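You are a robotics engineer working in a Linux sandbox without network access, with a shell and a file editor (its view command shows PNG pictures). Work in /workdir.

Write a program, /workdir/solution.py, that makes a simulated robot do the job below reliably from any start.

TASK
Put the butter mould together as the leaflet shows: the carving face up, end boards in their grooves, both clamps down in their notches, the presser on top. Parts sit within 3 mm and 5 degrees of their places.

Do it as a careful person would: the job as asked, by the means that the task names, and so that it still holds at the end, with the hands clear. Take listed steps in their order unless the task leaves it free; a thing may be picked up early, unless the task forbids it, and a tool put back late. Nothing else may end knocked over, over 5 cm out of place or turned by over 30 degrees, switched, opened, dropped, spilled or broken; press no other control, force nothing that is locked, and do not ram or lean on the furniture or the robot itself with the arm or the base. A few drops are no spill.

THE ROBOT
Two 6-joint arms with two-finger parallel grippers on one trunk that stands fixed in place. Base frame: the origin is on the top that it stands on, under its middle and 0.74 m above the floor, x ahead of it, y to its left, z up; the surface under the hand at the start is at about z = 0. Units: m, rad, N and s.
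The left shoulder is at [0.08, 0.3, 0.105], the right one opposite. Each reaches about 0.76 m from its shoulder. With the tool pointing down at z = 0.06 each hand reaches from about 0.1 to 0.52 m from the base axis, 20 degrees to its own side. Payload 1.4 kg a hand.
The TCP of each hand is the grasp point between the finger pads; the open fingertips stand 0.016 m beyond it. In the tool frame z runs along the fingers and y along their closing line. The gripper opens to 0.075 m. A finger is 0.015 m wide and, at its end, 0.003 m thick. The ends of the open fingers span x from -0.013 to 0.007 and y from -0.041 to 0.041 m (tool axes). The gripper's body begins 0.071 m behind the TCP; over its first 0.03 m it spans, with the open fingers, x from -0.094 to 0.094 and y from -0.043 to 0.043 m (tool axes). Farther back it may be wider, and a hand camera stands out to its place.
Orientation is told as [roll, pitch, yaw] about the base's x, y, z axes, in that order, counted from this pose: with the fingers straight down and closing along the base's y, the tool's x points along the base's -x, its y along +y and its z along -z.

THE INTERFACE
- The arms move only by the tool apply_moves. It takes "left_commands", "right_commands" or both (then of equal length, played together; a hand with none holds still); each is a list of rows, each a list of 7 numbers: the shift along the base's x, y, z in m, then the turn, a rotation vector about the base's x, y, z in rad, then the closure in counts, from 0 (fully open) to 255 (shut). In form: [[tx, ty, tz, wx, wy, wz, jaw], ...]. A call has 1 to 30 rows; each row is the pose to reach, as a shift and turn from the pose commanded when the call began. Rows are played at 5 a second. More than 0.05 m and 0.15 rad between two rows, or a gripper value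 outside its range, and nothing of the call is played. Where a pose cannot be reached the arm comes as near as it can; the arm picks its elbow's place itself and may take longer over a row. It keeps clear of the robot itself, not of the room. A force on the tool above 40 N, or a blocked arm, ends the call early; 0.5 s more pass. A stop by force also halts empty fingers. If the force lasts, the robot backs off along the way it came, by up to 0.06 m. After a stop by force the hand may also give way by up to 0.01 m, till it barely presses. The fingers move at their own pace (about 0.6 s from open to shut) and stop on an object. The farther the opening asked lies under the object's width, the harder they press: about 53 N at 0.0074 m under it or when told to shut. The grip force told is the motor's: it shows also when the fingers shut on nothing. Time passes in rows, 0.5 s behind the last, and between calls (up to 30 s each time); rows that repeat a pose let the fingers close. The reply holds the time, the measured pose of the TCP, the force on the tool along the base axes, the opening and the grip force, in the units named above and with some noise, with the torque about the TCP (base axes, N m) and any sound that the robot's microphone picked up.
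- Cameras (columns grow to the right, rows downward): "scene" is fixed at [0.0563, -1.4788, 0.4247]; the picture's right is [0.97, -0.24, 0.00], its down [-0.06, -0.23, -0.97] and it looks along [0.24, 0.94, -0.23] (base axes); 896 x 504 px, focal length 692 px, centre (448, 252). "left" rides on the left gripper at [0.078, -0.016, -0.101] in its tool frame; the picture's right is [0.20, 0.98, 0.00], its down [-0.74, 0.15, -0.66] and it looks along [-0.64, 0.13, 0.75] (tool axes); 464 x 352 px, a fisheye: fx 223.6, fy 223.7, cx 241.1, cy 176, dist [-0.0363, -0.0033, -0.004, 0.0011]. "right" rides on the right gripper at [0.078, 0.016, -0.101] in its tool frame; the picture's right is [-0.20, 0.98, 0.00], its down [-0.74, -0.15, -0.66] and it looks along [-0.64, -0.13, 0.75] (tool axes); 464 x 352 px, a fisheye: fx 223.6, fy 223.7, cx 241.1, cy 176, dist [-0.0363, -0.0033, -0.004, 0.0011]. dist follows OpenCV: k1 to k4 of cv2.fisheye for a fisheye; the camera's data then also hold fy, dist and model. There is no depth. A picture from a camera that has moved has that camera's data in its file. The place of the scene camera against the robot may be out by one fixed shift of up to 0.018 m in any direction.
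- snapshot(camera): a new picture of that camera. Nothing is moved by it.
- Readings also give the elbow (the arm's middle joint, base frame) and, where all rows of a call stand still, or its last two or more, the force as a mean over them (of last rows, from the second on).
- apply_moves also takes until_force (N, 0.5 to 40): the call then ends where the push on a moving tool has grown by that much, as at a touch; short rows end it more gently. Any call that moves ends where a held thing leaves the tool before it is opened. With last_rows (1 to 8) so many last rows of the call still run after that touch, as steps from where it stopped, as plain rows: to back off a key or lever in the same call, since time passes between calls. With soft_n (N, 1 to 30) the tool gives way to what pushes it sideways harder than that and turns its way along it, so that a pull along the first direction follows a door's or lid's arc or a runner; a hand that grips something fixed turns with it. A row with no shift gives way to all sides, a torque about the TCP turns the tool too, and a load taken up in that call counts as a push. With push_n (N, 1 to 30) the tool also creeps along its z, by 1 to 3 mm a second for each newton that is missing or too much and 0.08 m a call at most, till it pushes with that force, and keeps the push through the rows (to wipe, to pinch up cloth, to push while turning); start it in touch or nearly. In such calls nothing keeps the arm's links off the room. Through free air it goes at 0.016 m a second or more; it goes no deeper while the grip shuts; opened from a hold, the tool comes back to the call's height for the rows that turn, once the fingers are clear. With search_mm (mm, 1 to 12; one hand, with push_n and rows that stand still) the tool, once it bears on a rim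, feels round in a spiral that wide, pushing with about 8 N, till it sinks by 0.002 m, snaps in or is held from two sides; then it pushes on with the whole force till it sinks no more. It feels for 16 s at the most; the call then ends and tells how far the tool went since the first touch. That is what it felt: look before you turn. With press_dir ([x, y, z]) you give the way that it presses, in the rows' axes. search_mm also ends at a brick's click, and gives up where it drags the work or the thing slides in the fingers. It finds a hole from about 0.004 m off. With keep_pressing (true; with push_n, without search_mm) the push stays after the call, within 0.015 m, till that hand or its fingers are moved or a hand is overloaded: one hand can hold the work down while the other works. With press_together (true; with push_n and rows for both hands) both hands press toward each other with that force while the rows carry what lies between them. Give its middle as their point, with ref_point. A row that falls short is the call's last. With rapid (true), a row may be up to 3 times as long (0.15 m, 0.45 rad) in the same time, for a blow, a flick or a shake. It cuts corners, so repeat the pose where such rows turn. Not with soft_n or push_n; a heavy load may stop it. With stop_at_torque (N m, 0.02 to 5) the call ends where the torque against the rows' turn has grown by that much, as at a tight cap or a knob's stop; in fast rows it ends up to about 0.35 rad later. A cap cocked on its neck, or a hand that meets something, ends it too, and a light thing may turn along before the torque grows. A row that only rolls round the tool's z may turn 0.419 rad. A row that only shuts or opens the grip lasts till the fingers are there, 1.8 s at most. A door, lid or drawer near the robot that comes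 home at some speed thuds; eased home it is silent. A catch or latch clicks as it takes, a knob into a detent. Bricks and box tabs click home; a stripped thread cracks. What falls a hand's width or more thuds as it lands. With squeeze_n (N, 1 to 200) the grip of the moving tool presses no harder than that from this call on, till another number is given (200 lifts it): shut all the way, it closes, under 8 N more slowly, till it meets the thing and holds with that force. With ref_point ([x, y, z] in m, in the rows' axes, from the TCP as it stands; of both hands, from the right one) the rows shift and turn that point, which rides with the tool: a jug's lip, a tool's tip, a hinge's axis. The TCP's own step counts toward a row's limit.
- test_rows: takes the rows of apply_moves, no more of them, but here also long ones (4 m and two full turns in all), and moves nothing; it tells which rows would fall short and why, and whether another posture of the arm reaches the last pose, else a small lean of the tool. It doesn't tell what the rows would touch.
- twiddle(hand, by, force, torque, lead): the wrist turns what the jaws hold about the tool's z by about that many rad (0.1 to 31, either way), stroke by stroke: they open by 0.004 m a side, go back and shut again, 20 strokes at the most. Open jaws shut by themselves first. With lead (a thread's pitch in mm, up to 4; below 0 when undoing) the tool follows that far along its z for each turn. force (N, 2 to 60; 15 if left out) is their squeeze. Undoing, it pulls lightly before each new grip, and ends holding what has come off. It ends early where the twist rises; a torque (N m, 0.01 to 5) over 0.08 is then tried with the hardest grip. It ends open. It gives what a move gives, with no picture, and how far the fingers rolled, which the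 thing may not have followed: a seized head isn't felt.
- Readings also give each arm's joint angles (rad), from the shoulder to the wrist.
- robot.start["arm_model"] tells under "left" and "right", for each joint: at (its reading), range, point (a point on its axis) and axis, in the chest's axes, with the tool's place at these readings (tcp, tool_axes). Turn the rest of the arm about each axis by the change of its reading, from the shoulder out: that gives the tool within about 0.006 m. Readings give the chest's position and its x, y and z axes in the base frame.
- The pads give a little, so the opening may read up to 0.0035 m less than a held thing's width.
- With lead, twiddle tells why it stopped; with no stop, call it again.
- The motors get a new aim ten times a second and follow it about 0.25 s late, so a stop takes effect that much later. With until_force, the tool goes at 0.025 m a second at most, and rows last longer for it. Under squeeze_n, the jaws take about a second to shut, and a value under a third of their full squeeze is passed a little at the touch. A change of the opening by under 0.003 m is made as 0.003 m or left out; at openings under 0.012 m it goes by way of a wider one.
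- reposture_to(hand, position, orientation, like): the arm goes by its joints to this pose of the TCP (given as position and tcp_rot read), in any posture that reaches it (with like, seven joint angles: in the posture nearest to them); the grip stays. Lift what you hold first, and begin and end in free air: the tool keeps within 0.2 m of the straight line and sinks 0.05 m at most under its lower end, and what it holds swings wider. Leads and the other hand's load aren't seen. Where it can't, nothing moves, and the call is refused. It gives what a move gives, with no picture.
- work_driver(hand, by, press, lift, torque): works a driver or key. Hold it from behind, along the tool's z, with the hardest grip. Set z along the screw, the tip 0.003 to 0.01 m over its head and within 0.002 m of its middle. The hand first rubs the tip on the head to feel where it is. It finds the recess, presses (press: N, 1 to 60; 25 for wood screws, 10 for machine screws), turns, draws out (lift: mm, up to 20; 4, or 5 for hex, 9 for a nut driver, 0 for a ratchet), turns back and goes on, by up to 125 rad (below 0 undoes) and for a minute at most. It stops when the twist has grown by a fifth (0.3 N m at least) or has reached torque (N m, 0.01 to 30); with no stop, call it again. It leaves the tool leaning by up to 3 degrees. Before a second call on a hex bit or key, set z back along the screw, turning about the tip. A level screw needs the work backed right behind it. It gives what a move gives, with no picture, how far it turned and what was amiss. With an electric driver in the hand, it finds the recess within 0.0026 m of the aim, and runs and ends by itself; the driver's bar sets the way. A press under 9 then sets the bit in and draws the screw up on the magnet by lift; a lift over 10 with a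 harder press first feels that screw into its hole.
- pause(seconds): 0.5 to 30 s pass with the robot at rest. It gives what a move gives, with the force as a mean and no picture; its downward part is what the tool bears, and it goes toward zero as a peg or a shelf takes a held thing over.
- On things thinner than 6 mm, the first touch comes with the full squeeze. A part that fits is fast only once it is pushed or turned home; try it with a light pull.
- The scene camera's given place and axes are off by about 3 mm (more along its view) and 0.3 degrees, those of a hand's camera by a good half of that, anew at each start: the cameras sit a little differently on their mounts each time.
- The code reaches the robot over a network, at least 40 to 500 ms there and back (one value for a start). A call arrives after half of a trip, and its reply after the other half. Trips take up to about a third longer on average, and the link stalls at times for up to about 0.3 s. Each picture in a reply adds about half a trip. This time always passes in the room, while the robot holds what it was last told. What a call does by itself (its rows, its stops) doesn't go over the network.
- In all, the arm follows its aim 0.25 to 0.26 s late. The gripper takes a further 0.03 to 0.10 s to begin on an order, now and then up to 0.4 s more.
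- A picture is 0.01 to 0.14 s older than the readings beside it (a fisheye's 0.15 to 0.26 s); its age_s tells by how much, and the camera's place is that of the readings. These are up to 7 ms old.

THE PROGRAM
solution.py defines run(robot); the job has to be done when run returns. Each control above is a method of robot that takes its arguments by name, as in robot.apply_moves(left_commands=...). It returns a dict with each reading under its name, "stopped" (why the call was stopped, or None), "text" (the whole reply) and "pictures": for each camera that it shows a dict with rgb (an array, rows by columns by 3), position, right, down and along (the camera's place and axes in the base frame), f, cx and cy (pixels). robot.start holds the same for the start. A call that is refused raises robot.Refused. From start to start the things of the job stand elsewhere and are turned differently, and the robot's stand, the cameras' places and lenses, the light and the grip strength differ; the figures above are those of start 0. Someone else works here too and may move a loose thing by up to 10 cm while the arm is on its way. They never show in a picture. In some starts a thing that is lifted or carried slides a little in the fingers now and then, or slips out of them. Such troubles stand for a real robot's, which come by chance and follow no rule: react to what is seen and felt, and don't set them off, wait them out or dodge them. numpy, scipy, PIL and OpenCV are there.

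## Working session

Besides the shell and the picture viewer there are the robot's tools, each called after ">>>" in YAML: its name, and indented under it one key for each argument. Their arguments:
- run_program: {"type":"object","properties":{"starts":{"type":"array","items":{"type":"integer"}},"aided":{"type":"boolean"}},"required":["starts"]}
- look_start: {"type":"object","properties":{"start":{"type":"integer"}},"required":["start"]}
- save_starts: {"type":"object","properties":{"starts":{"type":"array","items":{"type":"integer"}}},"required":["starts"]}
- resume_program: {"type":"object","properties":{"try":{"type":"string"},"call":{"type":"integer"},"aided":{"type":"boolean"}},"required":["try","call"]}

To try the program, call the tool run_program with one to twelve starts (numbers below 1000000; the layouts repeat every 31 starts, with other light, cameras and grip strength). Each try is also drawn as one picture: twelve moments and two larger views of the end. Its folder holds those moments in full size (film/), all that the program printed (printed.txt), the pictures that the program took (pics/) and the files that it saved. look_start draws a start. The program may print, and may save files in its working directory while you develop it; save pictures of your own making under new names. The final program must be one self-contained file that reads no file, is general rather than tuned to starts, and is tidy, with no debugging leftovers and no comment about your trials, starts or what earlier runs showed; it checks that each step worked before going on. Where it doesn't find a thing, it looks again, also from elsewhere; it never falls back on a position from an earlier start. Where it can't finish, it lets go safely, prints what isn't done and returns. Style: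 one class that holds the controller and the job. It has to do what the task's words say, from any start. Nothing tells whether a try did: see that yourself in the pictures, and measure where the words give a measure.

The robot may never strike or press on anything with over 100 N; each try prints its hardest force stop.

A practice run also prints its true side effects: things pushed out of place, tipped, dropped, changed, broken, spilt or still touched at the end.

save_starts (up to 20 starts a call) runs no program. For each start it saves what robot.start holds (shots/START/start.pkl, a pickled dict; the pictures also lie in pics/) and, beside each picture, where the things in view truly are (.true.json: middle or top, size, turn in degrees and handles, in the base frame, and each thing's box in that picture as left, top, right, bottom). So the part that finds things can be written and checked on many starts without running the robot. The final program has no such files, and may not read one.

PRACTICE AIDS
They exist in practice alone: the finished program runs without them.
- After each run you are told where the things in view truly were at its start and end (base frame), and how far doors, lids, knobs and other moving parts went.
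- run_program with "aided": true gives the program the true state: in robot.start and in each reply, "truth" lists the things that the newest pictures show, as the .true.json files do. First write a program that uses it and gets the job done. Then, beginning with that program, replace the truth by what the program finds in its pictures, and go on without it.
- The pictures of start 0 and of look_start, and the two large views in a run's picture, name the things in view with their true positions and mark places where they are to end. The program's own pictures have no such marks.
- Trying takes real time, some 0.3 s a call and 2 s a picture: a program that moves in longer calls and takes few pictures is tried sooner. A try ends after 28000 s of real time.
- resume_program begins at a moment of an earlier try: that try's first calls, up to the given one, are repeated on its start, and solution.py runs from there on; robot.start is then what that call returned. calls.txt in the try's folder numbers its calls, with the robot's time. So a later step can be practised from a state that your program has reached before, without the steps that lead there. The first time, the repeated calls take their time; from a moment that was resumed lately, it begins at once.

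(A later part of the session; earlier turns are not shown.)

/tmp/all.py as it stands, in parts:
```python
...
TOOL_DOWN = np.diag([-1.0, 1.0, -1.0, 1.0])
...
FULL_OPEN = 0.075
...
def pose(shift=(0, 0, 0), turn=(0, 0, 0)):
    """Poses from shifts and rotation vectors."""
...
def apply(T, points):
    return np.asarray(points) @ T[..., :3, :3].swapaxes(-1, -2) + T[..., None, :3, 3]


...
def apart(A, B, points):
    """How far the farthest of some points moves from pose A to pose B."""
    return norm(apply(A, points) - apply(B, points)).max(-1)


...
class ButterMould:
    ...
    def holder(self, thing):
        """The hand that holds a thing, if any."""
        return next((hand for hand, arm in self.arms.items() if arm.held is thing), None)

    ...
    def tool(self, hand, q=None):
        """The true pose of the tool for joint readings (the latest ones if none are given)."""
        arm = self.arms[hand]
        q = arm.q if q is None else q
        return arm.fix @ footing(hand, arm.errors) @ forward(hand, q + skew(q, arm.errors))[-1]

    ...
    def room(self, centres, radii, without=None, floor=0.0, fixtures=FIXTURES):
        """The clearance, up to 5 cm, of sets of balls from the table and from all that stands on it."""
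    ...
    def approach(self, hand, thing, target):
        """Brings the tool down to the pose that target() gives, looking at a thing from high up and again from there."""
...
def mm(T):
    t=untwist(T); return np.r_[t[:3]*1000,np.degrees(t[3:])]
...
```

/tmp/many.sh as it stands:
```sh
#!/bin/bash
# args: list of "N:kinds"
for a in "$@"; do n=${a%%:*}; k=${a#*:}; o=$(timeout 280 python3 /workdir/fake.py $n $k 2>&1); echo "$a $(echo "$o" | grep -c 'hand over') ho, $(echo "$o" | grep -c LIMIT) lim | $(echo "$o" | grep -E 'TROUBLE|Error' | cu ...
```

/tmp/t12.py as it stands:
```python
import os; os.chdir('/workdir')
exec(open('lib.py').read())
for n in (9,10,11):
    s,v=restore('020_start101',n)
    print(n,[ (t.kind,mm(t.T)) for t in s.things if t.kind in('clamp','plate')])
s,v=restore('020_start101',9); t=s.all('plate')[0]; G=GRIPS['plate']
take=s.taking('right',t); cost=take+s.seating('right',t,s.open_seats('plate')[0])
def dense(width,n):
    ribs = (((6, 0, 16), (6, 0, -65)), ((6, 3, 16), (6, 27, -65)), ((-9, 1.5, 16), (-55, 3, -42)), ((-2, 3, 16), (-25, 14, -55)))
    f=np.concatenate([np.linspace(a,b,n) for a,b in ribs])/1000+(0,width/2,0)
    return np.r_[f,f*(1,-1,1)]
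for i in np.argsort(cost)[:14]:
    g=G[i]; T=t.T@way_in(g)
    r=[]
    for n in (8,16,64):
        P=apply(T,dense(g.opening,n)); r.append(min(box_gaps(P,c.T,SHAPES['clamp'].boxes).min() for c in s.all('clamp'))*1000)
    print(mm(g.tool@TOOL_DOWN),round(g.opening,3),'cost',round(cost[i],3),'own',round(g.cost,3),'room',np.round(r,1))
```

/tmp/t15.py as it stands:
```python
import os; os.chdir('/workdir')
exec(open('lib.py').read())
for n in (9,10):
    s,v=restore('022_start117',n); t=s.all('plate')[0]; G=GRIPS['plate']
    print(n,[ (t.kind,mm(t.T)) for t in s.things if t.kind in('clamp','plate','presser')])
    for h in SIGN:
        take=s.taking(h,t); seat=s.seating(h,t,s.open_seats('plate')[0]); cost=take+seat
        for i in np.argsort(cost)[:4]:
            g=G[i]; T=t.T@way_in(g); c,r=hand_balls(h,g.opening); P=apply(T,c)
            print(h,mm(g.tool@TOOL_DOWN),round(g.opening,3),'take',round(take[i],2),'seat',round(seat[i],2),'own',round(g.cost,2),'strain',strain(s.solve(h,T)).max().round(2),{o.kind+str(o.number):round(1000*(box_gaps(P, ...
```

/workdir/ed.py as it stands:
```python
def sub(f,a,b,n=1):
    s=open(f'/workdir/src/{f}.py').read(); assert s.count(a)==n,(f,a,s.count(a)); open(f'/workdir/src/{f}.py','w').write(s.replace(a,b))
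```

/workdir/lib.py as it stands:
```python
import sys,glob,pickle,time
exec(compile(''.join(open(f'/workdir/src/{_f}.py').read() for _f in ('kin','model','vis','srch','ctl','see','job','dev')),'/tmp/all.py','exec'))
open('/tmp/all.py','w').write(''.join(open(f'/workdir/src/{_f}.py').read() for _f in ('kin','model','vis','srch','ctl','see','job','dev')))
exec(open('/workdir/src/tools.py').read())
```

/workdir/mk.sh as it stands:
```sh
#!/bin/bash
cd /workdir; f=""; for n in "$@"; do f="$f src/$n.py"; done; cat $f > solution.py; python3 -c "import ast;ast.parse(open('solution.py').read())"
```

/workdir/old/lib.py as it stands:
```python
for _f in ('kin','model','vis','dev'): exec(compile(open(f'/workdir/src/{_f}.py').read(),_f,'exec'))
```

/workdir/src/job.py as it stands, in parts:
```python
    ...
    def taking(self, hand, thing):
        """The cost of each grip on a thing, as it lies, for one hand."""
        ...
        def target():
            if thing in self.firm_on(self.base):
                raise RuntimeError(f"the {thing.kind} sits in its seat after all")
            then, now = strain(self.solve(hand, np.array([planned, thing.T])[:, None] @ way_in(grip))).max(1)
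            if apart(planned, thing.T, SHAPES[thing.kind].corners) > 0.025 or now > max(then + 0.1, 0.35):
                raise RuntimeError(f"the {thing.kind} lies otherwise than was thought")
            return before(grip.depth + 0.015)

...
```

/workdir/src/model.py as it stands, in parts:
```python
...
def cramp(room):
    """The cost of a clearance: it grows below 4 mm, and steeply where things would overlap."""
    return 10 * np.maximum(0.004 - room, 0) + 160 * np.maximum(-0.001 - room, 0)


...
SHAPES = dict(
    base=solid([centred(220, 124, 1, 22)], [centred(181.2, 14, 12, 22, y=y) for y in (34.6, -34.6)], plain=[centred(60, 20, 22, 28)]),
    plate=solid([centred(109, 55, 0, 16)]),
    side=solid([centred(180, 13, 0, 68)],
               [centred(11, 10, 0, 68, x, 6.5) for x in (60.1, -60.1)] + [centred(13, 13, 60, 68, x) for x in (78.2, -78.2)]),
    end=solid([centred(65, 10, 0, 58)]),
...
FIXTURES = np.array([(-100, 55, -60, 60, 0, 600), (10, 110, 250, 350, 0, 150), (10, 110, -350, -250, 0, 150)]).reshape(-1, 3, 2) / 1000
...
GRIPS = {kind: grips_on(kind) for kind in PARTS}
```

View /workdir/v/a.png

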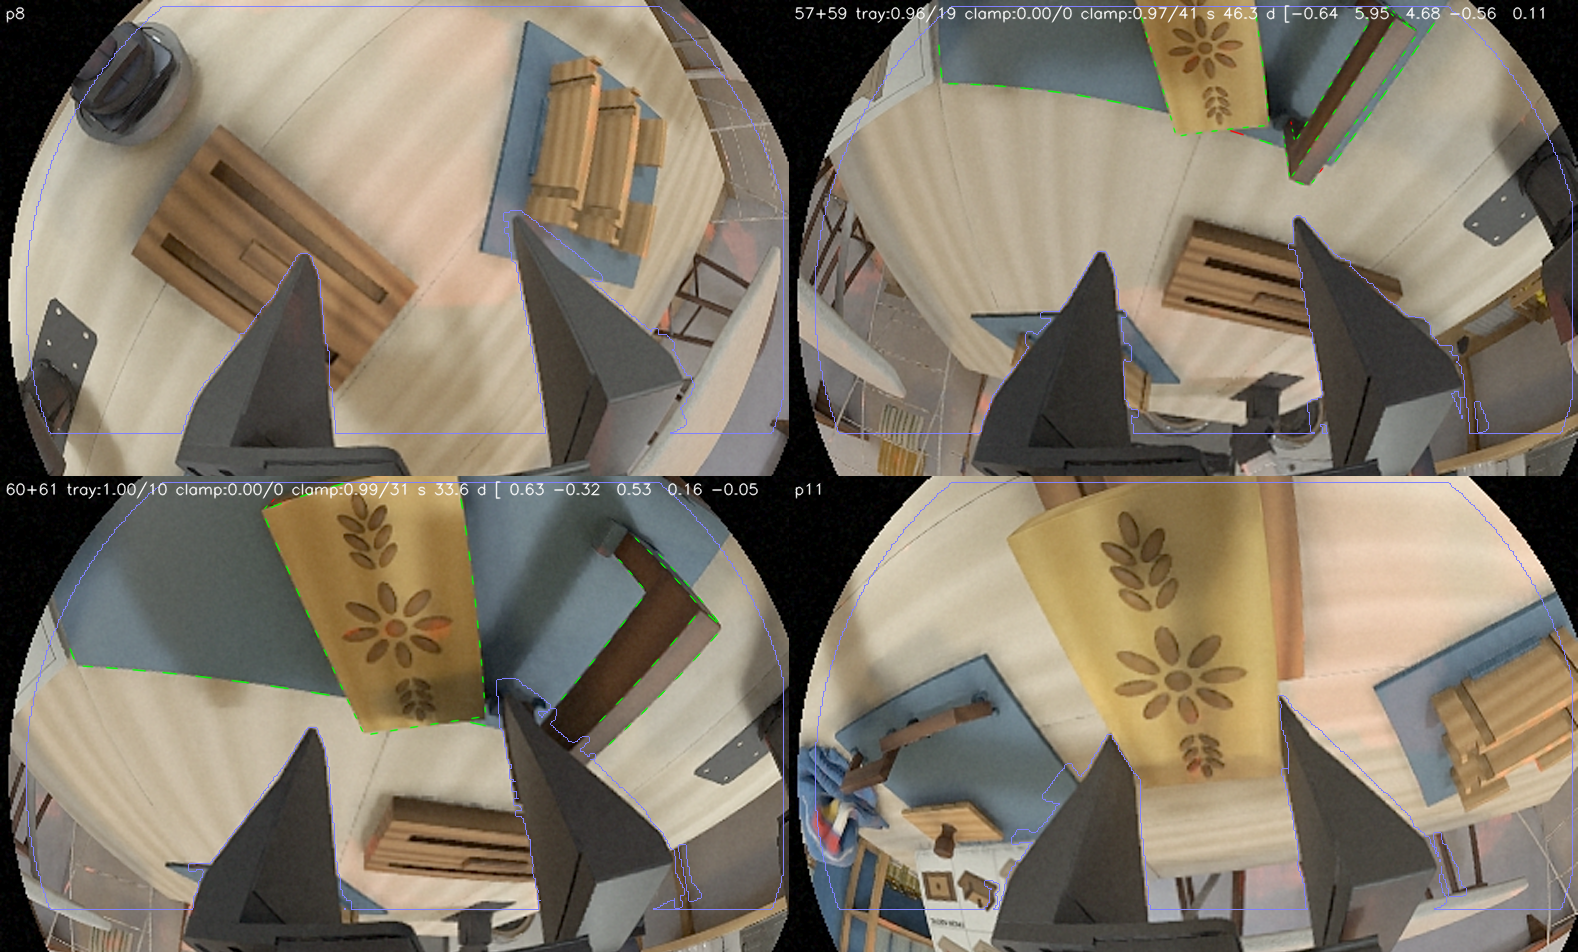

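```bash
cd /workdir && grep -n "self.room(" src/{ctl,see,job}.py | cut -c1-170; python3 - <<'E'
from ed import sub
sub('ctl','''    def room(self, centres, radii, without=None, floor=0.0, fixtures=FIXTURES):''','''    def room(self, centres, radii, without=(), floor=0.0, fixtures=FIXTURES):''')
sub('ctl','''if t.seen and t is not without and not self.holder(t)]''','''if t.seen and t not in without and not self.holder(t)]''')
sub('see','''0.0, thing, fixtures=())''','''0.0, [thing], fixtures=())''')
sub('job','''        """The cost of each grip on a thing, as it lies, for one hand."""''','''        """The cost of each grip on a thing, as it lies, for one hand; its neighbours get a wider berth than what it rests on."""''')
sub('job','''        cost[fair] += 3 * cramp(self.room(apply(T[:, fair], centres), radii, thing).min(0))
''','''        centres = apply(T[:, fair], centres)
        cost[fair] += 3 * cramp(self.room(centres, radii, [thing]).min(0))
        cost[fair] += 2 * np.maximum(0.08 - 12 * self.room(centres[0], radii, [thing, thing.home], -1.0, ()), 0)
''')
sub('job','''cramp(self.room(apply(T, centres), radii, thing))''','''cramp(self.room(apply(T, centres), radii, [thing]))''')
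sub('job','''0.0, self.base, floor=-1.0)''','''0.0, [self.base], floor=-1.0)''')
sub('job','''        arm, planned = self.arms[hand], thing.T

        def before(distance):
            return thing.T @ pose(grip.way * distance) @ grip.tool
''','''        def before(distance):
            return thing.T @ pose(grip.way * distance) @ grip.tool

        def regret():
            cost = np.minimum(self.taking(hand, thing), 10)
            return cost[GRIPS[thing.kind] == grip][0] - cost.min()
''')
sub('job','''            if apart(planned, thing.T, SHAPES[thing.kind].corners) > 0.025 or now > max(then + 0.1, 0.35):
''','''            if apart(planned, thing.T, SHAPES[thing.kind].corners) > 0.025 or now > max(then + 0.1, 0.35) or regret() > accepted:
''')
sub('job','''        arm.jaw = 255 * (1 - grip.opening / FULL_OPEN)
        self.approach(hand, thing, target)
        thing.tried.append(grip.tool)
        back = target()
''','''        arm, planned, accepted = self.arms[hand], thing.T, regret() + 0.15
        arm.jaw = 255 * (1 - grip.opening / FULL_OPEN)
        self.approach(hand, thing, target)
        back = target()
        thing.tried.append(grip.tool)
''')
E
sed -i 's/for i in np.argsort(cost)\[:4\]:/for i in np.argsort(cost)[:5*(h=="right")]:/' /tmp/t15.py; cat >> /tmp/t15.py <<'E'
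    t0=time.time(); take=s.taking('right',t); print('time',time.time()-t0)
    k=[i for i in range(len(G)) if np.allclose(mm(G[i].tool@TOOL_DOWN),[-26.38,0,19.05,23.49,0,178.46],atol=0.05)]
    print([(G[i].opening,(take[i]-take.min()).round(2),(G==G[i]).sum()) for i in k])
E
python3 /tmp/t15.py; python3 /tmp/t12.py | sed -n 4,7p
```

```text
src/ctl.py:246:        return np.minimum(self.room(centres[:, :-10], radii[:-10], floor=TRAVEL_HEIGHT - 0.045), between_arms.min(1))
src/see.py:218:            room = self.room(apply(found.T, shape.skin), 0.0, thing, fixtures=())
src/job.py:16:        cost[fair] += 3 * cramp(self.room(apply(T[:, fair], centres), radii, thing).min(0))
src/job.py:30:        return self.lowering(hand, thing.kind, T) + cramp(self.room(apply(T, centres), radii, thing))
src/job.py:142:                        self.room(others[:, :-10], sizes[:-10], floor=TRAVEL_HEIGHT - 0.04)], 0)
src/job.py:164:        cost = cost[best] + cramp(self.room(centres[:, :-10] + (0, 0, 0.02), radii[:-10], floor=-0.05) - 0.02)
src/job.py:165:        cost += cramp(self.room(centres[:, :-10] + (0, 0, 0.004), radii[:-10]))
src/job.py:183:        return self.room(apply(T, rim[rim[:, 2] < 0.003] + (0, 0, 0.003)), 0.0, self.base, floor=-1.0)
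9 [('clamp', array([ 279.41, -400.85,    8.  ,   -0.  ,   -0.  ,  -90.36])), ('clamp', array([ 280.28, -268.81,    8.  ,   -0.1 ,    0.1 ,  -90.28])), ('presser', array([ 424.05, -403.35,   15.96,   -5.06,    7.82,  -93.5 ])), ('plate', array([ 349.76, -255.58,   -1.52,    8.62,   -1.74,  -62.6 ]))]
right [ -9.79   0.    19.33  31.26  -0.   177.27] 0.063 take 1.78 seat 0.02 own 0.15 strain 0.18 {'tray5': np.float64(-3.2), 'clamp6': np.float64(44.6), 'clamp7': np.float64(6.8), 'presser9': np.float64(18.1)}
right [-23.76   0.    19.49   0.    25.     0.  ] 0.063 take 1.79 seat 0.02 own 0.2 strain 0.0 {'tray5': np.float64(-3.4), 'clamp6': np.float64(46.0), 'clamp7': np.float64(5.0), 'presser9': np.float64(5.7)}
right [-25.05   0.    19.33   0.    20.     0.  ] 0.063 take 1.82 seat 0.02 own 0.19 strain 0.0 {'tray5': np.float64(-2.8), 'clamp6': np.float64(45.2), 'clamp7': np.float64(2.8), 'presser9': np.float64(15.1)}
right [-26.38   0.    19.05  23.49  -0.   178.46] 0.069 take 1.85 seat 0.02 own 0.12 strain 0.05 {'tray5': np.float64(-3.6), 'clamp6': np.float64(51.8), 'clamp7': np.float64(-2.7), 'presser9': np.float64(32.3)}
right [-16.65   0.    18.14  -7.85   0.   179.83] 0.063 take 1.85 seat 0.02 own 0.11 strain 0.0 {'tray5': np.float64(-3.8), 'clamp6': np.float64(62.2), 'clamp7': np.float64(-1.2), 'presser9': np.float64(65.7)}
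time 0.34301185607910156
[(np.float64(0.06300000000000001), np.float64(0.28), rec.array(1,
          dtype=int64)), (np.float64(0.06900000000000002), np.float64(0.07), rec.array(1,
          dtype=int64))]
10 [('clamp', array([ 279.11, -402.1 ,    8.  ,   -0.  ,   -0.  ,  -90.45])), ('clamp', array([ 280.19, -270.12,    8.  ,    0.24,   -0.23,  -90.42])), ('presser', array([ 423.74, -404.84,   15.96,   -5.05,    7.83,  -93.59])), ('plate', array([ 348.22, -258.24,    6.05,    4.22,   -0.22,  -63.07]))]
right [-25.05   0.    19.33  31.26  -0.   177.27] 0.063 take 0.47 seat 0.02 own 0.19 strain 0.1 {'tray5': np.float64(-1.0), 'clamp6': np.float64(59.7), 'clamp7': np.float64(5.2), 'presser9': np.float64(30.2)}
right [-23.76   0.    19.49  38.96  -0.   175.73] 0.069 take 0.5 seat 0.02 own 0.14 strain 0.17 {'tray5': np.float64(-1.0), 'clamp6': np.float64(54.9), 'clamp7': np.float64(5.2), 'presser9': np.float64(19.9)}
right [-23.76   0.    19.49  38.96  -0.   175.73] 0.063 take 0.52 seat 0.02 own 0.2 strain 0.17 {'tray5': np.float64(-0.8), 'clamp6': np.float64(56.7), 'clamp7': np.float64(7.9), 'presser9': np.float64(19.9)}
right [-25.05   0.    19.33  31.26  -0.   177.27] 0.069 take 0.55 seat 0.02 own 0.13 strain 0.1 {'tray5': np.float64(-1.2), 'clamp6': np.float64(59.7), 'clamp7': np.float64(3.3), 'presser9': np.float64(30.2)}
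right [-26.38   0.    19.05  23.49  -0.   178.46] 0.063 take 0.57 seat 0.02 own 0.18 strain 0.03 {'tray5': np.float64(-1.2), 'clamp6': np.float64(61.1), 'clamp7': np.float64(2.2), 'presser9': np.float64(40.0)}
time 0.34648871421813965
[(np.float64(0.06300000000000001), np.float64(0.09), rec.array(1,
          dtype=int64)), (np.float64(0.06900000000000002), np.float64(0.18), rec.array(1,
          dtype=int64))]
[ 4.14  0.   19.05  0.   15.    0.  ] 0.063 cost 0.318 own 0.099 room [1.5 1.7 1.2]
[ 2.78  0.   18.65  0.   10.    0.  ] 0.063 cost 0.324 own 0.086 room [1.2 1.7 1.2]
[  0.    0.   17.5   0.    0.  180. ] 0.063 cost 0.325 own 0.06 room [0.7 1.6 0.7]
[ -1.39   0.    18.14  -7.85   0.   179.83] 0.063 cost 0.326 own 0.073 room [0.9 1.7 0.9]
```

```bash
cd /workdir && python3 - <<'E'
from ed import sub
sub('job','''thing.T, regret() + 0.15
''','''thing.T, regret() + 0.15 * 3 ** thing.failures
''')
E
sed -n '/def take(self/,/self.settle(hand, before/p' src/job.py; diff -r /tmp/src_v1 src | grep -c '^[<>]'; ./mk.sh kin model vis srch ctl see job dev exp7; /tmp/many.sh 21:side,end 8:clamp 24:plate 2>&1 | tail -8
```

```text
    def take(self, hand, thing, grip):
        """Grips a thing where it is seen just before."""
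        def before(distance):
            return thing.T @ pose(grip.way * distance) @ grip.tool

        def regret():
            cost = np.minimum(self.taking(hand, thing), 10)
            return cost[GRIPS[thing.kind] == grip][0] - cost.min()

        def target():
            if thing in self.firm_on(self.base):
                raise RuntimeError(f"the {thing.kind} sits in its seat after all")
            then, now = strain(self.solve(hand, np.array([planned, thing.T])[:, None] @ way_in(grip))).max(1)
            if apart(planned, thing.T, SHAPES[thing.kind].corners) > 0.025 or now > max(then + 0.1, 0.35) or regret() > accepted:
                raise RuntimeError(f"the {thing.kind} lies otherwise than was thought")
            return before(grip.depth + 0.015)

        arm, planned, accepted = self.arms[hand], thing.T, regret() + 0.15 * 3 ** thing.failures
        arm.jaw = 255 * (1 - grip.opening / FULL_OPEN)
        self.approach(hand, thing, target)
        back = target()
        thing.tried.append(grip.tool)
        self.settle(hand, before(grip.depth + 0.004), 0.002, 2)
65
21:side,end 0 ho, 0 lim |       1 TypeError: argument of type 'types.SimpleNamespace' is not iterable; calls 0 pics 0 t 0 cpu 4 
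8:clamp 0 ho, 0 lim |       1 TypeError: argument of type 'types.SimpleNamespace' is not iterable; calls 0 pics 0 t 0 cpu 4 
24:plate 0 ho, 0 lim |       1 TypeError: argument of type 'types.SimpleNamespace' is not iterable; calls 0 pics 0 t 0 cpu 4 
```

```bash
cd /workdir && grep -n "room(" fake.py src/dev.py src/tools.py; grep -n "room(" src/{ctl,see,job}.py | cut -c1-160; timeout 100 python3 fake.py 21 side,end 2>&1 | tail -14
```

```text
fake.py:50:                if np.abs(T[2,:3])@sh.size<sh.size.min()+.001 and s.room(apply(T,sh.skin)+(0,0,.001),0.,t,floor=-1)>.01: break
src/ctl.py:230:    def room(self, centres, radii, without=(), floor=0.0, fixtures=FIXTURES):
src/ctl.py:246:        return np.minimum(self.room(centres[:, :-10], radii[:-10], floor=TRAVEL_HEIGHT - 0.045), between_arms.min(1))
src/see.py:218:            room = self.room(apply(found.T, shape.skin), 0.0, [thing], fixtures=())
src/job.py:17:        cost[fair] += 3 * cramp(self.room(centres, radii, [thing]).min(0))
src/job.py:18:        cost[fair] += 2 * np.maximum(0.08 - 12 * self.room(centres[0], radii, [thing, thing.home], -1.0, ()), 0)
src/job.py:32:        return self.lowering(hand, thing.kind, T) + cramp(self.room(apply(T, centres), radii, [thing]))
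src/job.py:147:                        self.room(others[:, :-10], sizes[:-10], floor=TRAVEL_HEIGHT - 0.04)], 0)
src/job.py:169:        cost = cost[best] + cramp(self.room(centres[:, :-10] + (0, 0, 0.02), radii[:-10], floor=-0.05) - 0.02)
src/job.py:170:        cost += cramp(self.room(centres[:, :-10] + (0, 0, 0.004), radii[:-10]))
src/job.py:185:    def base_room(self, T):
src/job.py:188:        return self.room(apply(T, rim[rim[:, 2] < 0.003] + (0, 0, 0.003)), 0.0, [self.base], floor=-1.0)
src/job.py:194:        spots = np.r_[self.base.T[None], spots[self.base_room(spots) > 0.02]]
src/job.py:213:        take, least = {hand: self.taking(hand, base) for hand in SIGN}, min(0.01, self.base_room(base.T) - 0.001)
src/job.py:224:                if abs(untwist(inv(base.T) @ goal)[5]) < 2.2 and self.base_room(path).min() > least:
Traceback (most recent call last):
  File "/workdir/solution.py", line 1723, in run
    s.work()
    ~~~~~~^^
  File "/workdir/solution.py", line 1639, in work
    self.s
TypeError: argument of type 'types.SimpleNamespace' is not iterable
calls 0 pics 0 t 0 cpu 4
left foot [0. 0. 0. 0. 0. 0.] off [0. 0. 0. 0. 0. 0.] sag [0. 0. 0. 0.] mount [0. 0. 0. 0. 0. 0.]
right foot [0. 0. 0. 0. 0. 0.] off [0. 0. 0. 0. 0. 0.] sag [0. 0. 0. 0.] mount [0. 0. 0. 0. 0. 0.]
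```

```bash
cd /workdir && sed -i 's/,0.,t,floor=-1)/,0.,[t],floor=-1)/' fake.py && python3 - <<'E'
from ed import sub
sub('job','''2 * np.maximum(0.08 - 12 * self.room(centres[0], radii, [thing, thing.home], -1.0, ()), 0)''','''25 * np.maximum(0.0065 - self.room(centres[0], radii, [thing, thing.home], floor=-1.0, fixtures=()), 0)''')
E
./mk.sh kin model vis srch ctl see job dev exp7; /tmp/many.sh 21:side,end 8:clamp 24:plate 2>&1 | tail -8
```

```text
21:side,end 2 ho, 0 lim |  The butter mould is together. calls 160 pics 0 t 397.6000000000003 cpu 53 
8:clamp 1 ho, 0 lim |  The butter mould is together. calls 143 pics 0 t 356.50000000000045 cpu 39 
24:plate 1 ho, 0 lim |  The butter mould is together. calls 156 pics 0 t 389.20000000000044 cpu 34 
```

>>> run_program:
  starts: [117,101,125,126,127,128,129,130,131,133]
  aided: true

```text
start 117: the program ran to its end; ended at 695 s after 258 calls; force stops 0; side effects: none; picture: runs/023_start117/film.png
truly, at the start (base frame, m): butter mould base middle [0.307, -0.082, 0.014], turned 171.0 degrees; grooved mould side middle [0.321, 0.226, 0.042], turned 119.0 degrees; mould end board middle [0.424, 0.349, 0.037], turned -61.0 degrees; mould clamp middle [0.28, -0.269, 0.034], turned -90.0 degrees; grooved mould side middle [0.382, 0.26, 0.042], turned 119.0 degrees; mould end board middle [0.48, 0.248, 0.037], turned -61.0 degrees; mould clamp middle [0.28, -0.401, 0.034], turned -90.0 degrees; carved print plate middle [0.347, -0.258, 0.016], turned 117.0 degrees; butter presser middle [0.428, -0.401, 0.038], turned -94.0 degrees; mould side board middle [0.404, 0.272, 0.009], turned -61.0 degrees; mould presser board middle [0.38, -0.335, 0.008], turned -90.0 degrees; butter mould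 leaflet middle [0.627, -0.41, 0.133], turned -90.0 degrees; small blue t-shirt middle [0.325, -0.595, 0.035], its own corners (two of the hem, then the upper outer ends) [[0.258, -0.595, 0.002], [0.313, -0.592, 0.002], [0.359, -0.69, 0.001], [0.271, -0.518, 0.001]], the middle of its top edge [0.43, -0.607, 0.004], 21% lying open
truly, at the end (base frame, m): butter mould base middle [0.213, -0.024, 0.014], turned -165.0 degrees; grooved mould side middle [0.222, -0.058, 0.046], turned 15.0 degrees; mould end board middle [0.154, -0.04, 0.051], turned -75.0 degrees; mould clamp middle [0.138, -0.045, 0.068], turned -75.0 degrees; grooved mould side middle [0.203, 0.009, 0.046], turned -165.0 degrees; mould end board middle [0.271, -0.009, 0.051], turned -75.0 degrees; mould clamp middle [0.288, -0.004, 0.068], turned 105.0 degrees; carved print plate middle [0.213, -0.025, 0.03], turned -165.0 degrees; butter presser middle [0.213, -0.024, 0.098], turned 15.0 degrees; small blue t-shirt middle [0.325, -0.595, 0.035], its own corners (two of the hem, then the upper outer ends) [[0.258, -0.595, 0.002], [0.313, -0.592, 0.002], [0.359, -0.69, 0.001], [0.271, -0.518, 0.001]], the middle of its top edge [0.43, -0.607, 0.004], 21% lying open; mould presser board middle [0.38, -0.335, 0.008], turned -90.0 degrees; mould side board middle [0.405, 0.272, 0.009], turned -61.0 degrees; butter mould leaflet middle [0.627, -0.41, 0.133], turned -90.0 degrees
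Trying again, as the base is not where it was
Trying again, as the plate lies otherwise than was thought
The butter mould is together.

start 101: the program ran to its end; ended at 747 s after 287 calls; force stops 0; side effects: none; picture: runs/023_start101/film.png
truly, at the start (base frame, m): butter mould base middle [0.24, -0.055, 0.014], turned 174.0 degrees; grooved mould side middle [0.295, 0.234, 0.042], turned 99.0 degrees; mould end board middle [0.433, 0.316, 0.037], turned -81.0 degrees; mould clamp middle [0.28, -0.269, 0.034], turned -90.0 degrees; grooved mould side middle [0.364, 0.246, 0.042], turned 99.0 degrees; mould end board middle [0.452, 0.202, 0.037], turned -81.0 degrees; mould clamp middle [0.28, -0.401, 0.034], turned -90.0 degrees; carved print plate middle [0.334, -0.424, 0.016], turned 91.0 degrees; butter presser middle [0.458, -0.335, 0.038], turned -90.0 degrees; mould side board middle [0.388, 0.25, 0.009], turned -81.0 degrees; mould presser board middle [0.38, -0.335, 0.008], turned -90.0 degrees; butter mould leaflet middle [0.633, -0.393, 0.133], turned -90.0 degrees; small blue t-shirt middle [0.325, -0.595, 0.035], its own corners (two of the hem, then the upper outer ends) [[0.258, -0.595, 0.002], [0.313, -0.592, 0.002], [0.359, -0.69, 0.001], [0.271, -0.518, 0.001]], the middle of its top edge [0.43, -0.607, 0.004], 21% lying open
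truly, at the end (base frame, m): butter mould base middle [0.205, -0.013, 0.014], turned -164.0 degrees; grooved mould side middle [0.215, -0.046, 0.046], turned 16.0 degrees; mould end board middle [0.263, 0.004, 0.051], turned -74.0 degrees; mould clamp middle [0.28, 0.009, 0.068], turned -74.0 degrees; grooved mould side middle [0.195, 0.02, 0.046], turned -164.0 degrees; mould end board middle [0.147, -0.03, 0.051], turned -74.0 degrees; mould clamp middle [0.13, -0.035, 0.068], turned 107.0 degrees; butter presser middle [0.205, -0.013, 0.098], turned 16.0 degrees; small blue t-shirt middle [0.325, -0.595, 0.035], its own corners (two of the hem, then the upper outer ends) [[0.258, -0.595, 0.002], [0.313, -0.592, 0.002], [0.359, -0.69, 0.001], [0.271, -0.518, 0.001]], the middle of its top edge [0.43, -0.607, 0.004], 21% lying open; mould presser board middle [0.38, -0.335, 0.008], turned -90.0 degrees; mould side board middle [0.388, 0.25, 0.009], turned -81.0 degrees; butter mould leaflet middle [0.633, -0.393, 0.133], turned -90.0 degrees
Trying again, as the fingers met something on their way to the plate
Trying again, as the clamp is not where it was
The butter mould is together.

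start 125: the program ran to its end; ended at 797 s after 300 calls; force stops 0; side effects: none; picture: runs/023_start125/film.png
truly, at the start (base frame, m): butter mould base middle [0.32, -0.152, 0.014], turned 64.0 degrees; grooved mould side middle [0.302, 0.223, 0.042], turned 79.0 degrees; mould end board middle [0.46, 0.251, 0.037], turned -101.0 degrees; mould clamp middle [0.28, -0.369, 0.034], turned -90.0 degrees; grooved mould side middle [0.371, 0.209, 0.042], turned 79.0 degrees; mould end board middle [0.438, 0.137, 0.037], turned -101.0 degrees; mould clamp middle [0.28, -0.501, 0.034], turned -90.0 degrees; carved print plate middle [0.341, -0.356, 0.016], turned 95.0 degrees; butter presser middle [0.382, -0.511, 0.038], turned -179.0 degrees; mould side board middle [0.395, 0.205, 0.009], turned -101.0 degrees; mould presser board middle [0.38, -0.435, 0.008], turned -90.0 degrees; butter mould leaflet middle [0.627, -0.51, 0.133], turned -90.0 degrees; small blue t-shirt middle [0.325, -0.695, 0.035], its own corners (two of the hem, then the upper outer ends) [[0.258, -0.695, 0.002], [0.313, -0.692, 0.002], [0.359, -0.79, 0.001], [0.271, -0.618, 0.001]], the middle of its top edge [0.43, -0.707, 0.004], 21% lying open
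truly, at the end (base frame, m): butter mould base middle [0.223, -0.039, 0.014], turned 32.0 degrees; grooved mould side middle [0.242, -0.068, 0.046], turned 32.0 degrees; mould end board middle [0.173, -0.07, 0.051], turned 121.0 degrees; mould clamp middle [0.29, 0.002, 0.068], turned 121.0 degrees; grooved mould side middle [0.205, -0.009, 0.046], turned -148.0 degrees; mould end board middle [0.275, -0.007, 0.051], turned -58.0 degrees; mould clamp middle [0.157, -0.079, 0.068], turned 122.0 degrees; carved print plate middle [0.223, -0.039, 0.03], turned -149.0 degrees; butter presser middle [0.224, -0.038, 0.098], turned -149.0 degrees; mould presser board middle [0.38, -0.435, 0.008], turned -90.0 degrees; small blue t-shirt middle [0.325, -0.695, 0.035], its own corners (two of the hem, then the upper outer ends) [[0.258, -0.695, 0.002], [0.313, -0.692, 0.002], [0.359, -0.79, 0.001], [0.271, -0.618, 0.001]], the middle of its top edge [0.43, -0.707, 0.004], 21% lying open; mould side board middle [0.394, 0.205, 0.009], turned -101.0 degrees; butter mould leaflet middle [0.627, -0.51, 0.133], turned -90.0 degrees
Trying again, as the side does not sit in its seat
The butter mould is together.

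start 126: the program ran to its end; ended at 594 s after 259 calls; force stops 0; side effects: none; picture: runs/023_start126/film.png
truly, at the start (base frame, m): butter mould base middle [0.271, -0.089, 0.014], turned -21.0 degrees; grooved mould side middle [0.273, 0.238, 0.042], turned 116.0 degrees; mould end board middle [0.383, 0.355, 0.037], turned -64.0 degrees; mould clamp middle [0.23, -0.369, 0.034], turned -90.0 degrees; grooved mould side middle [0.336, 0.268, 0.042], turned 116.0 degrees; mould end board middle [0.433, 0.25, 0.037], turned -64.0 degrees; mould clamp middle [0.23, -0.501, 0.034], turned -90.0 degrees; carved print plate middle [0.305, -0.435, 0.016], turned -90.0 degrees; butter presser middle [0.408, -0.435, 0.038], turned -90.0 degrees; mould side board middle [0.358, 0.279, 0.009], turned -64.0 degrees; mould presser board middle [0.33, -0.435, 0.008], turned -90.0 degrees; small blue t-shirt middle [0.275, -0.695, 0.035], its own corners (two of the hem, then the upper outer ends) [[0.208, -0.695, 0.002], [0.263, -0.692, 0.002], [0.309, -0.79, 0.001], [0.221, -0.618, 0.001]], the middle of its top edge [0.38, -0.707, 0.004], 21% lying open; butter mould leaflet middle [0.577, -0.51, 0.133], turned -90.0 degrees
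truly, at the end (base frame, m): butter mould base middle [0.224, -0.01, 0.014], turned 29.0 degrees; grooved mould side middle [0.241, -0.04, 0.046], turned 29.0 degrees; mould end board middle [0.171, -0.04, 0.051], turned -61.0 degrees; mould clamp middle [0.292, 0.027, 0.068], turned -61.0 degrees; grooved mould side middle [0.207, 0.02, 0.046], turned -151.0 degrees; mould end board middle [0.277, 0.019, 0.051], turned -61.0 degrees; mould clamp middle [0.156, -0.048, 0.068], turned 119.0 degrees; carved print plate middle [0.224, -0.01, 0.03], turned 29.0 degrees; butter presser middle [0.225, -0.01, 0.098], turned -150.0 degrees; mould presser board middle [0.33, -0.435, 0.008], turned -90.0 degrees; mould side board middle [0.358, 0.279, 0.009], turned -64.0 degrees; small blue t-shirt middle [0.275, -0.695, 0.035], its own corners (two of the hem, then the upper outer ends) [[0.208, -0.695, 0.002], [0.263, -0.692, 0.002], [0.309, -0.79, 0.001], [0.221, -0.618, 0.001]], the middle of its top edge [0.38, -0.707, 0.004], 21% lying open; butter mould leaflet middle [0.577, -0.51, 0.133], turned -90.0 degrees
The butter mould is together.

start 127: the program ran to its end; ended at 647 s after 277 calls; force stops 0; side effects: none; picture: runs/023_start127/film.png
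truly, at the start (base frame, m): butter mould base middle [0.304, -0.128, 0.014], turned -131.0 degrees; grooved mould side middle [0.254, 0.242, 0.042], turned 95.0 degrees; mould end board middle [0.399, 0.313, 0.037], turned -85.0 degrees; mould clamp middle [0.23, -0.419, 0.034], turned -90.0 degrees; grooved mould side middle [0.324, 0.248, 0.042], turned 95.0 degrees; mould end board middle [0.409, 0.197, 0.037], turned -85.0 degrees; mould clamp middle [0.23, -0.551, 0.034], turned -90.0 degrees; carved print plate middle [0.306, -0.534, 0.016], turned 110.0 degrees; butter presser middle [0.394, -0.336, 0.036], turned 7.0 degrees; mould side board middle [0.349, 0.25, 0.009], turned -85.0 degrees; mould presser board middle [0.33, -0.485, 0.008], turned -90.0 degrees; butter mould leaflet middle [0.577, -0.56, 0.133], turned -90.0 degrees
truly, at the end (base frame, m): butter mould base middle [0.201, -0.008, 0.014], turned -178.0 degrees; grooved mould side middle [0.202, -0.043, 0.046], turned 2.0 degrees; mould clamp middle [0.123, -0.011, 0.068], turned 92.0 degrees; grooved mould side middle [0.199, 0.026, 0.046], turned -178.0 degrees; mould end board middle [0.26, -0.006, 0.051], turned -88.0 degrees; mould clamp middle [0.279, -0.005, 0.068], turned 92.0 degrees; carved print plate middle [0.201, -0.008, 0.03], turned -178.0 degrees; butter presser middle [0.201, -0.007, 0.098], turned 2.0 degrees; mould presser board middle [0.33, -0.485, 0.008], turned -90.0 degrees; mould side board middle [0.348, 0.25, 0.009], turned -85.0 degrees; small blue t-shirt middle [0.275, -0.745, 0.035], its own corners (two of the hem, then the upper outer ends) [[0.208, -0.745, 0.002], [0.263, -0.742, 0.002], [0.309, -0.84, 0.001], [0.221, -0.668, 0.001]], the middle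 of its top edge [0.38, -0.757, 0.004], 21% lying open; butter mould leaflet middle [0.577, -0.56, 0.133], turned -90.0 degrees
Trying again, as the presser is not where it was
Trying again, as the presser is not where it was
The butter mould is together.

start 128: the program ran to its end; ended at 678 s after 255 calls; force stops 0; side effects: none; picture: runs/023_start128/film.png
truly, at the start (base frame, m): butter mould base middle [0.321, 0.279, 0.014], turned 4.0 degrees; grooved mould side middle [0.313, 0.517, 0.042], turned 94.0 degrees; mould end board middle [0.458, 0.586, 0.037], turned -86.0 degrees; mould clamp middle [0.28, -0.069, 0.034], turned -90.0 degrees; grooved mould side middle [0.383, 0.522, 0.042], turned 94.0 degrees; mould end board middle [0.467, 0.47, 0.037], turned -86.0 degrees; mould clamp middle [0.28, -0.201, 0.034], turned -90.0 degrees; carved print plate middle [0.37, -0.25, 0.016], turned 177.0 degrees; butter presser middle [0.426, -0.062, 0.038], turned -102.0 degrees; small blue t-shirt middle [0.325, -0.395, 0.035], its own corners (two of the hem, then the upper outer ends) [[0.258, -0.395, 0.002], [0.313, -0.392, 0.002], [0.359, -0.49, 0.001], [0.271, -0.318, 0.001]], the middle of its top edge [0.43, -0.407, 0.004], 21% lying open; mould presser board middle [0.38, -0.135, 0.008], turned -90.0 degrees; butter mould leaflet middle [0.627, -0.21, 0.133], turned -90.0 degrees; mould side board middle [0.408, 0.524, 0.009], turned -86.0 degrees
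truly, at the end (base frame, m): butter mould base middle [0.208, 0.094, 0.014], turned 15.0 degrees; grooved mould side middle [0.199, 0.127, 0.046], turned -165.0 degrees; mould clamp middle [0.284, 0.114, 0.068], turned -75.0 degrees; grooved mould side middle [0.217, 0.06, 0.046], turned 15.0 degrees; mould clamp middle [0.133, 0.074, 0.068], turned -75.0 degrees; butter presser middle [0.209, 0.095, 0.098], turned 15.0 degrees; small blue t-shirt middle [0.325, -0.395, 0.035], its own corners (two of the hem, then the upper outer ends) [[0.258, -0.395, 0.002], [0.313, -0.392, 0.002], [0.359, -0.49, 0.001], [0.271, -0.318, 0.001]], the middle of its top edge [0.43, -0.407, 0.004], 21% lying open; mould side board middle [0.408, 0.524, 0.009], turned -86.0 degrees; mould presser board middle [0.38, -0.135, 0.008], turned -90.0 degrees; butter mould leaflet middle [0.627, -0.21, 0.133], turned -90.0 degrees
The butter mould is together.

start 129: the program ran to its end; ended at 697 s after 269 calls; force stops 0; side effects: none; picture: runs/023_start129/film.png
truly, at the start (base frame, m): butter mould base middle [0.253, -0.099, 0.014], turned 156.0 degrees; grooved mould side middle [0.277, 0.216, 0.042], turned 111.0 degrees; mould end board middle [0.396, 0.324, 0.037], turned -69.0 degrees; mould clamp middle [0.23, -0.319, 0.034], turned -90.0 degrees; grooved mould side middle [0.342, 0.241, 0.042], turned 111.0 degrees; mould end board middle [0.438, 0.216, 0.037], turned -69.0 degrees; mould clamp middle [0.23, -0.451, 0.034], turned -90.0 degrees; carved print plate middle [0.302, -0.429, 0.016], turned -111.0 degrees; butter presser middle [0.408, -0.385, 0.038], turned -90.0 degrees; mould side board middle [0.366, 0.25, 0.009], turned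 -69.0 degrees; mould presser board middle [0.33, -0.385, 0.008], turned -90.0 degrees; butter mould leaflet middle [0.577, -0.46, 0.133], turned -90.0 degrees; small blue t-shirt middle [0.275, -0.645, 0.035], its own corners (two of the hem, then the upper outer ends) [[0.208, -0.645, 0.002], [0.263, -0.642, 0.002], [0.309, -0.74, 0.001], [0.221, -0.568, 0.001]], the middle of its top edge [0.38, -0.657, 0.004], 21% lying open
truly, at the end (base frame, m): butter mould base middle [0.221, -0.046, 0.014], turned -166.0 degrees; grooved mould side middle [0.212, -0.013, 0.046], turned -166.0 degrees; mould end board middle [0.279, -0.031, 0.051], turned -76.0 degrees; mould clamp middle [0.297, -0.026, 0.068], turned 105.0 degrees; grooved mould side middle [0.23, -0.079, 0.046], turned 14.0 degrees; mould end board middle [0.163, -0.062, 0.051], turned -76.0 degrees; mould clamp middle [0.146, -0.065, 0.068], turned 104.0 degrees; carved print plate middle [0.221, -0.046, 0.03], turned 14.0 degrees; butter presser middle [0.222, -0.045, 0.098], turned 15.0 degrees; mould presser board middle [0.33, -0.385, 0.008], turned -90.0 degrees; small blue t-shirt middle [0.275, -0.645, 0.035], its own corners (two of the hem, then the upper outer ends) [[0.208, -0.645, 0.002], [0.263, -0.642, 0.002], [0.309, -0.74, 0.001], [0.221, -0.568, 0.001]], the middle of its top edge [0.38, -0.657, 0.004], 21% lying open; mould side board middle [0.366, 0.25, 0.009], turned -69.0 degrees; butter mould leaflet middle [0.577, -0.46, 0.133], turned -90.0 degrees
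Trying again, as the presser slipped out of the right hand
Trying again, as the presser slipped out of the right hand
The butter mould is together.

start 130: the program ran to its end; ended at 624 s after 262 calls; force stops 0; side effects: none; picture: runs/023_start130/film.png
truly, at the start (base frame, m): butter mould base middle [0.186, -0.106, 0.014], turned 130.0 degrees; grooved mould side middle [0.202, 0.247, 0.042], turned 98.0 degrees; mould end board middle [0.343, 0.324, 0.037], turned -82.0 degrees; mould clamp middle [0.18, -0.369, 0.034], turned -90.0 degrees; grooved mould side middle [0.271, 0.256, 0.042], turned 98.0 degrees; mould end board middle [0.358, 0.209, 0.037], turned -82.0 degrees; mould clamp middle [0.18, -0.501, 0.034], turned -90.0 degrees; carved print plate middle [0.316, -0.318, 0.016], turned 170.0 degrees; butter presser middle [0.308, -0.511, 0.038], turned 2.0 degrees; mould side board middle [0.296, 0.26, 0.009], turned -82.0 degrees; mould presser board middle [0.28, -0.435, 0.008], turned -90.0 degrees; butter mould leaflet middle [0.535, -0.525, 0.133], turned -90.0 degrees; linen napkin middle [0.831, -0.212, 0.14], its own corners [[0.673, -0.367, 0.141], [0.975, -0.369, 0.14], [0.983, -0.066, 0.142], [0.681, -0.063, 0.14]], 100% lying open; small blue t-shirt middle [0.225, -0.695, 0.035], its own corners (two of the hem, then the upper outer ends) [[0.158, -0.695, 0.002], [0.213, -0.692, 0.002], [0.259, -0.79, 0.001], [0.171, -0.618, 0.001]], the middle of its top edge [0.33, -0.707, 0.004], 21% lying open
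truly, at the end (base frame, m): butter mould base middle [0.197, -0.053, 0.014], turned 178.0 degrees; grooved mould side middle [0.199, -0.018, 0.046], turned 178.0 degrees; mould end board middle [0.257, -0.055, 0.051], turned 88.0 degrees; mould clamp middle [0.275, -0.056, 0.068], turned 88.0 degrees; grooved mould side middle [0.196, -0.087, 0.046], turned -2.0 degrees; mould end board middle [0.137, -0.051, 0.051], turned -92.0 degrees; mould clamp middle [0.119, -0.05, 0.068], turned 88.0 degrees; carved print plate middle [0.197, -0.053, 0.03], turned 178.0 degrees; butter presser middle [0.197, -0.052, 0.098], turned -2.0 degrees; mould presser board middle [0.28, -0.435, 0.008], turned -90.0 degrees; mould side board middle [0.297, 0.26, 0.009], turned -82.0 degrees; small blue t-shirt middle [0.225, -0.695, 0.035], its own corners (two of the hem, then the upper outer ends) [[0.158, -0.695, 0.002], [0.213, -0.692, 0.002], [0.259, -0.79, 0.001], [0.171, -0.618, 0.001]], the middle of its top edge [0.33, -0.707, 0.004], 21% lying open; butter mould leaflet middle [0.535, -0.525, 0.133], turned -90.0 degrees
The butter mould is together.

start 131: the program ran to its end; ended at 568 s after 252 calls; force stops 0; side effects: none; picture: runs/023_start131/film.png
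truly, at the start (base frame, m): butter mould base middle [0.248, -0.098, 0.014], turned 159.0 degrees; grooved mould side middle [0.227, 0.224, 0.042], turned 102.0 degrees; mould end board middle [0.362, 0.312, 0.037], turned -78.0 degrees; mould clamp middle [0.18, -0.419, 0.034], turned -90.0 degrees; grooved mould side middle [0.296, 0.239, 0.042], turned 102.0 degrees; mould end board middle [0.386, 0.199, 0.037], turned -78.0 degrees; mould clamp middle [0.18, -0.551, 0.034], turned -90.0 degrees; carved print plate middle [0.313, -0.344, 0.015], turned 73.0 degrees; butter presser middle [0.358, -0.485, 0.038], turned -90.0 degrees; mould side board middle [0.32, 0.244, 0.009], turned -78.0 degrees; mould presser board middle [0.28, -0.485, 0.008], turned -90.0 degrees; butter mould leaflet middle [0.534, -0.551, 0.133], turned -90.0 degrees; linen napkin middle [0.831, -0.262, 0.14], its own corners [[0.673, -0.417, 0.141], [0.975, -0.419, 0.14], [0.983, -0.116, 0.142], [0.681, -0.113, 0.14]], 100% lying open
truly, at the end (base frame, m): butter mould base middle [0.195, -0.05, 0.014], turned 179.0 degrees; grooved mould side middle [0.194, -0.085, 0.046], turned -1.0 degrees; mould end board middle [0.134, -0.05, 0.051], turned 89.0 degrees; mould clamp middle [0.117, -0.05, 0.068], turned 89.0 degrees; grooved mould side middle [0.195, -0.016, 0.046], turned 179.0 degrees; mould end board middle [0.255, -0.051, 0.051], turned -91.0 degrees; mould clamp middle [0.273, -0.051, 0.068], turned 89.0 degrees; carved print plate middle [0.195, -0.051, 0.03], turned -1.0 degrees; butter presser middle [0.195, -0.05, 0.098], turned -1.0 degrees; mould presser board middle [0.28, -0.485, 0.008], turned -90.0 degrees; mould side board middle [0.321, 0.244, 0.009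], turned -78.0 degrees; butter mould leaflet middle [0.534, -0.551, 0.133], turned -90.0 degrees; small blue t-shirt middle [0.225, -0.745, 0.035], its own corners (two of the hem, then the upper outer ends) [[0.158, -0.745, 0.002], [0.213, -0.742, 0.002], [0.259, -0.84, 0.001], [0.171, -0.668, 0.001]], the middle of its top edge [0.33, -0.757, 0.004], 21% lying open
Trying again, as the plate slipped out of the right hand
The butter mould is together.

start 133: the program ran to its end; ended at 653 s after 270 calls; force stops 0; side effects: none; picture: runs/023_start133/film.png
truly, at the start (base frame, m): butter mould base middle [0.306, 0.24, 0.014], turned 70.0 degrees; grooved mould side middle [0.317, 0.563, 0.042], turned 102.0 degrees; mould end board middle [0.452, 0.65, 0.037], turned -78.0 degrees; mould clamp middle [0.28, -0.069, 0.034], turned -90.0 degrees; grooved mould side middle [0.386, 0.578, 0.042], turned 102.0 degrees; mould end board middle [0.476, 0.537, 0.037], turned -78.0 degrees; mould clamp middle [0.28, -0.201, 0.034], turned -90.0 degrees; carved print plate middle [0.355, -0.135, 0.016], turned -90.0 degrees; butter presser middle [0.458, -0.135, 0.038], turned -90.0 degrees; small blue t-shirt middle [0.325, -0.395, 0.035], its own corners (two of the hem, then the upper outer ends) [[0.258, -0.395, 0.002], [0.313, -0.392, 0.002], [0.359, -0.49, 0.001], [0.271, -0.318, 0.001]], the middle of its top edge [0.43, -0.407, 0.004], 21% lying open; mould presser board middle [0.38, -0.135, 0.008], turned -90.0 degrees; mould side board middle [0.41, 0.583, 0.009], turned -78.0 degrees; butter mould leaflet middle [0.631, -0.221, 0.133], turned -90.0 degrees
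truly, at the end (base frame, m): butter mould base middle [0.23, 0.115, 0.014], turned 47.0 degrees; grooved mould side middle [0.255, 0.092, 0.046], turned 47.0 degrees; mould clamp middle [0.283, 0.172, 0.068], turned -43.0 degrees; grooved mould side middle [0.205, 0.139, 0.046], turned -133.0 degrees; mould clamp middle [0.177, 0.059, 0.068], turned -44.0 degrees; butter presser middle [0.229, 0.115, 0.098], turned 46.0 degrees; small blue t-shirt middle [0.325, -0.395, 0.035], its own corners (two of the hem, then the upper outer ends) [[0.258, -0.395, 0.002], [0.313, -0.392, 0.002], [0.359, -0.49, 0.001], [0.271, -0.318, 0.001]], the middle of its top edge [0.43, -0.407, 0.004], 21% lying open; mould side board middle [0.41, 0.583, 0.009], turned -78.0 degrees; mould presser board middle [0.38, -0.135, 0.008], turned -90.0 degrees; butter mould leaflet middle [0.631, -0.221, 0.133], turned -90.0 degrees
Trying again, as the presser lies otherwise than was thought
Trying again, as the presser slipped out of the right hand
The butter mould is together.
```

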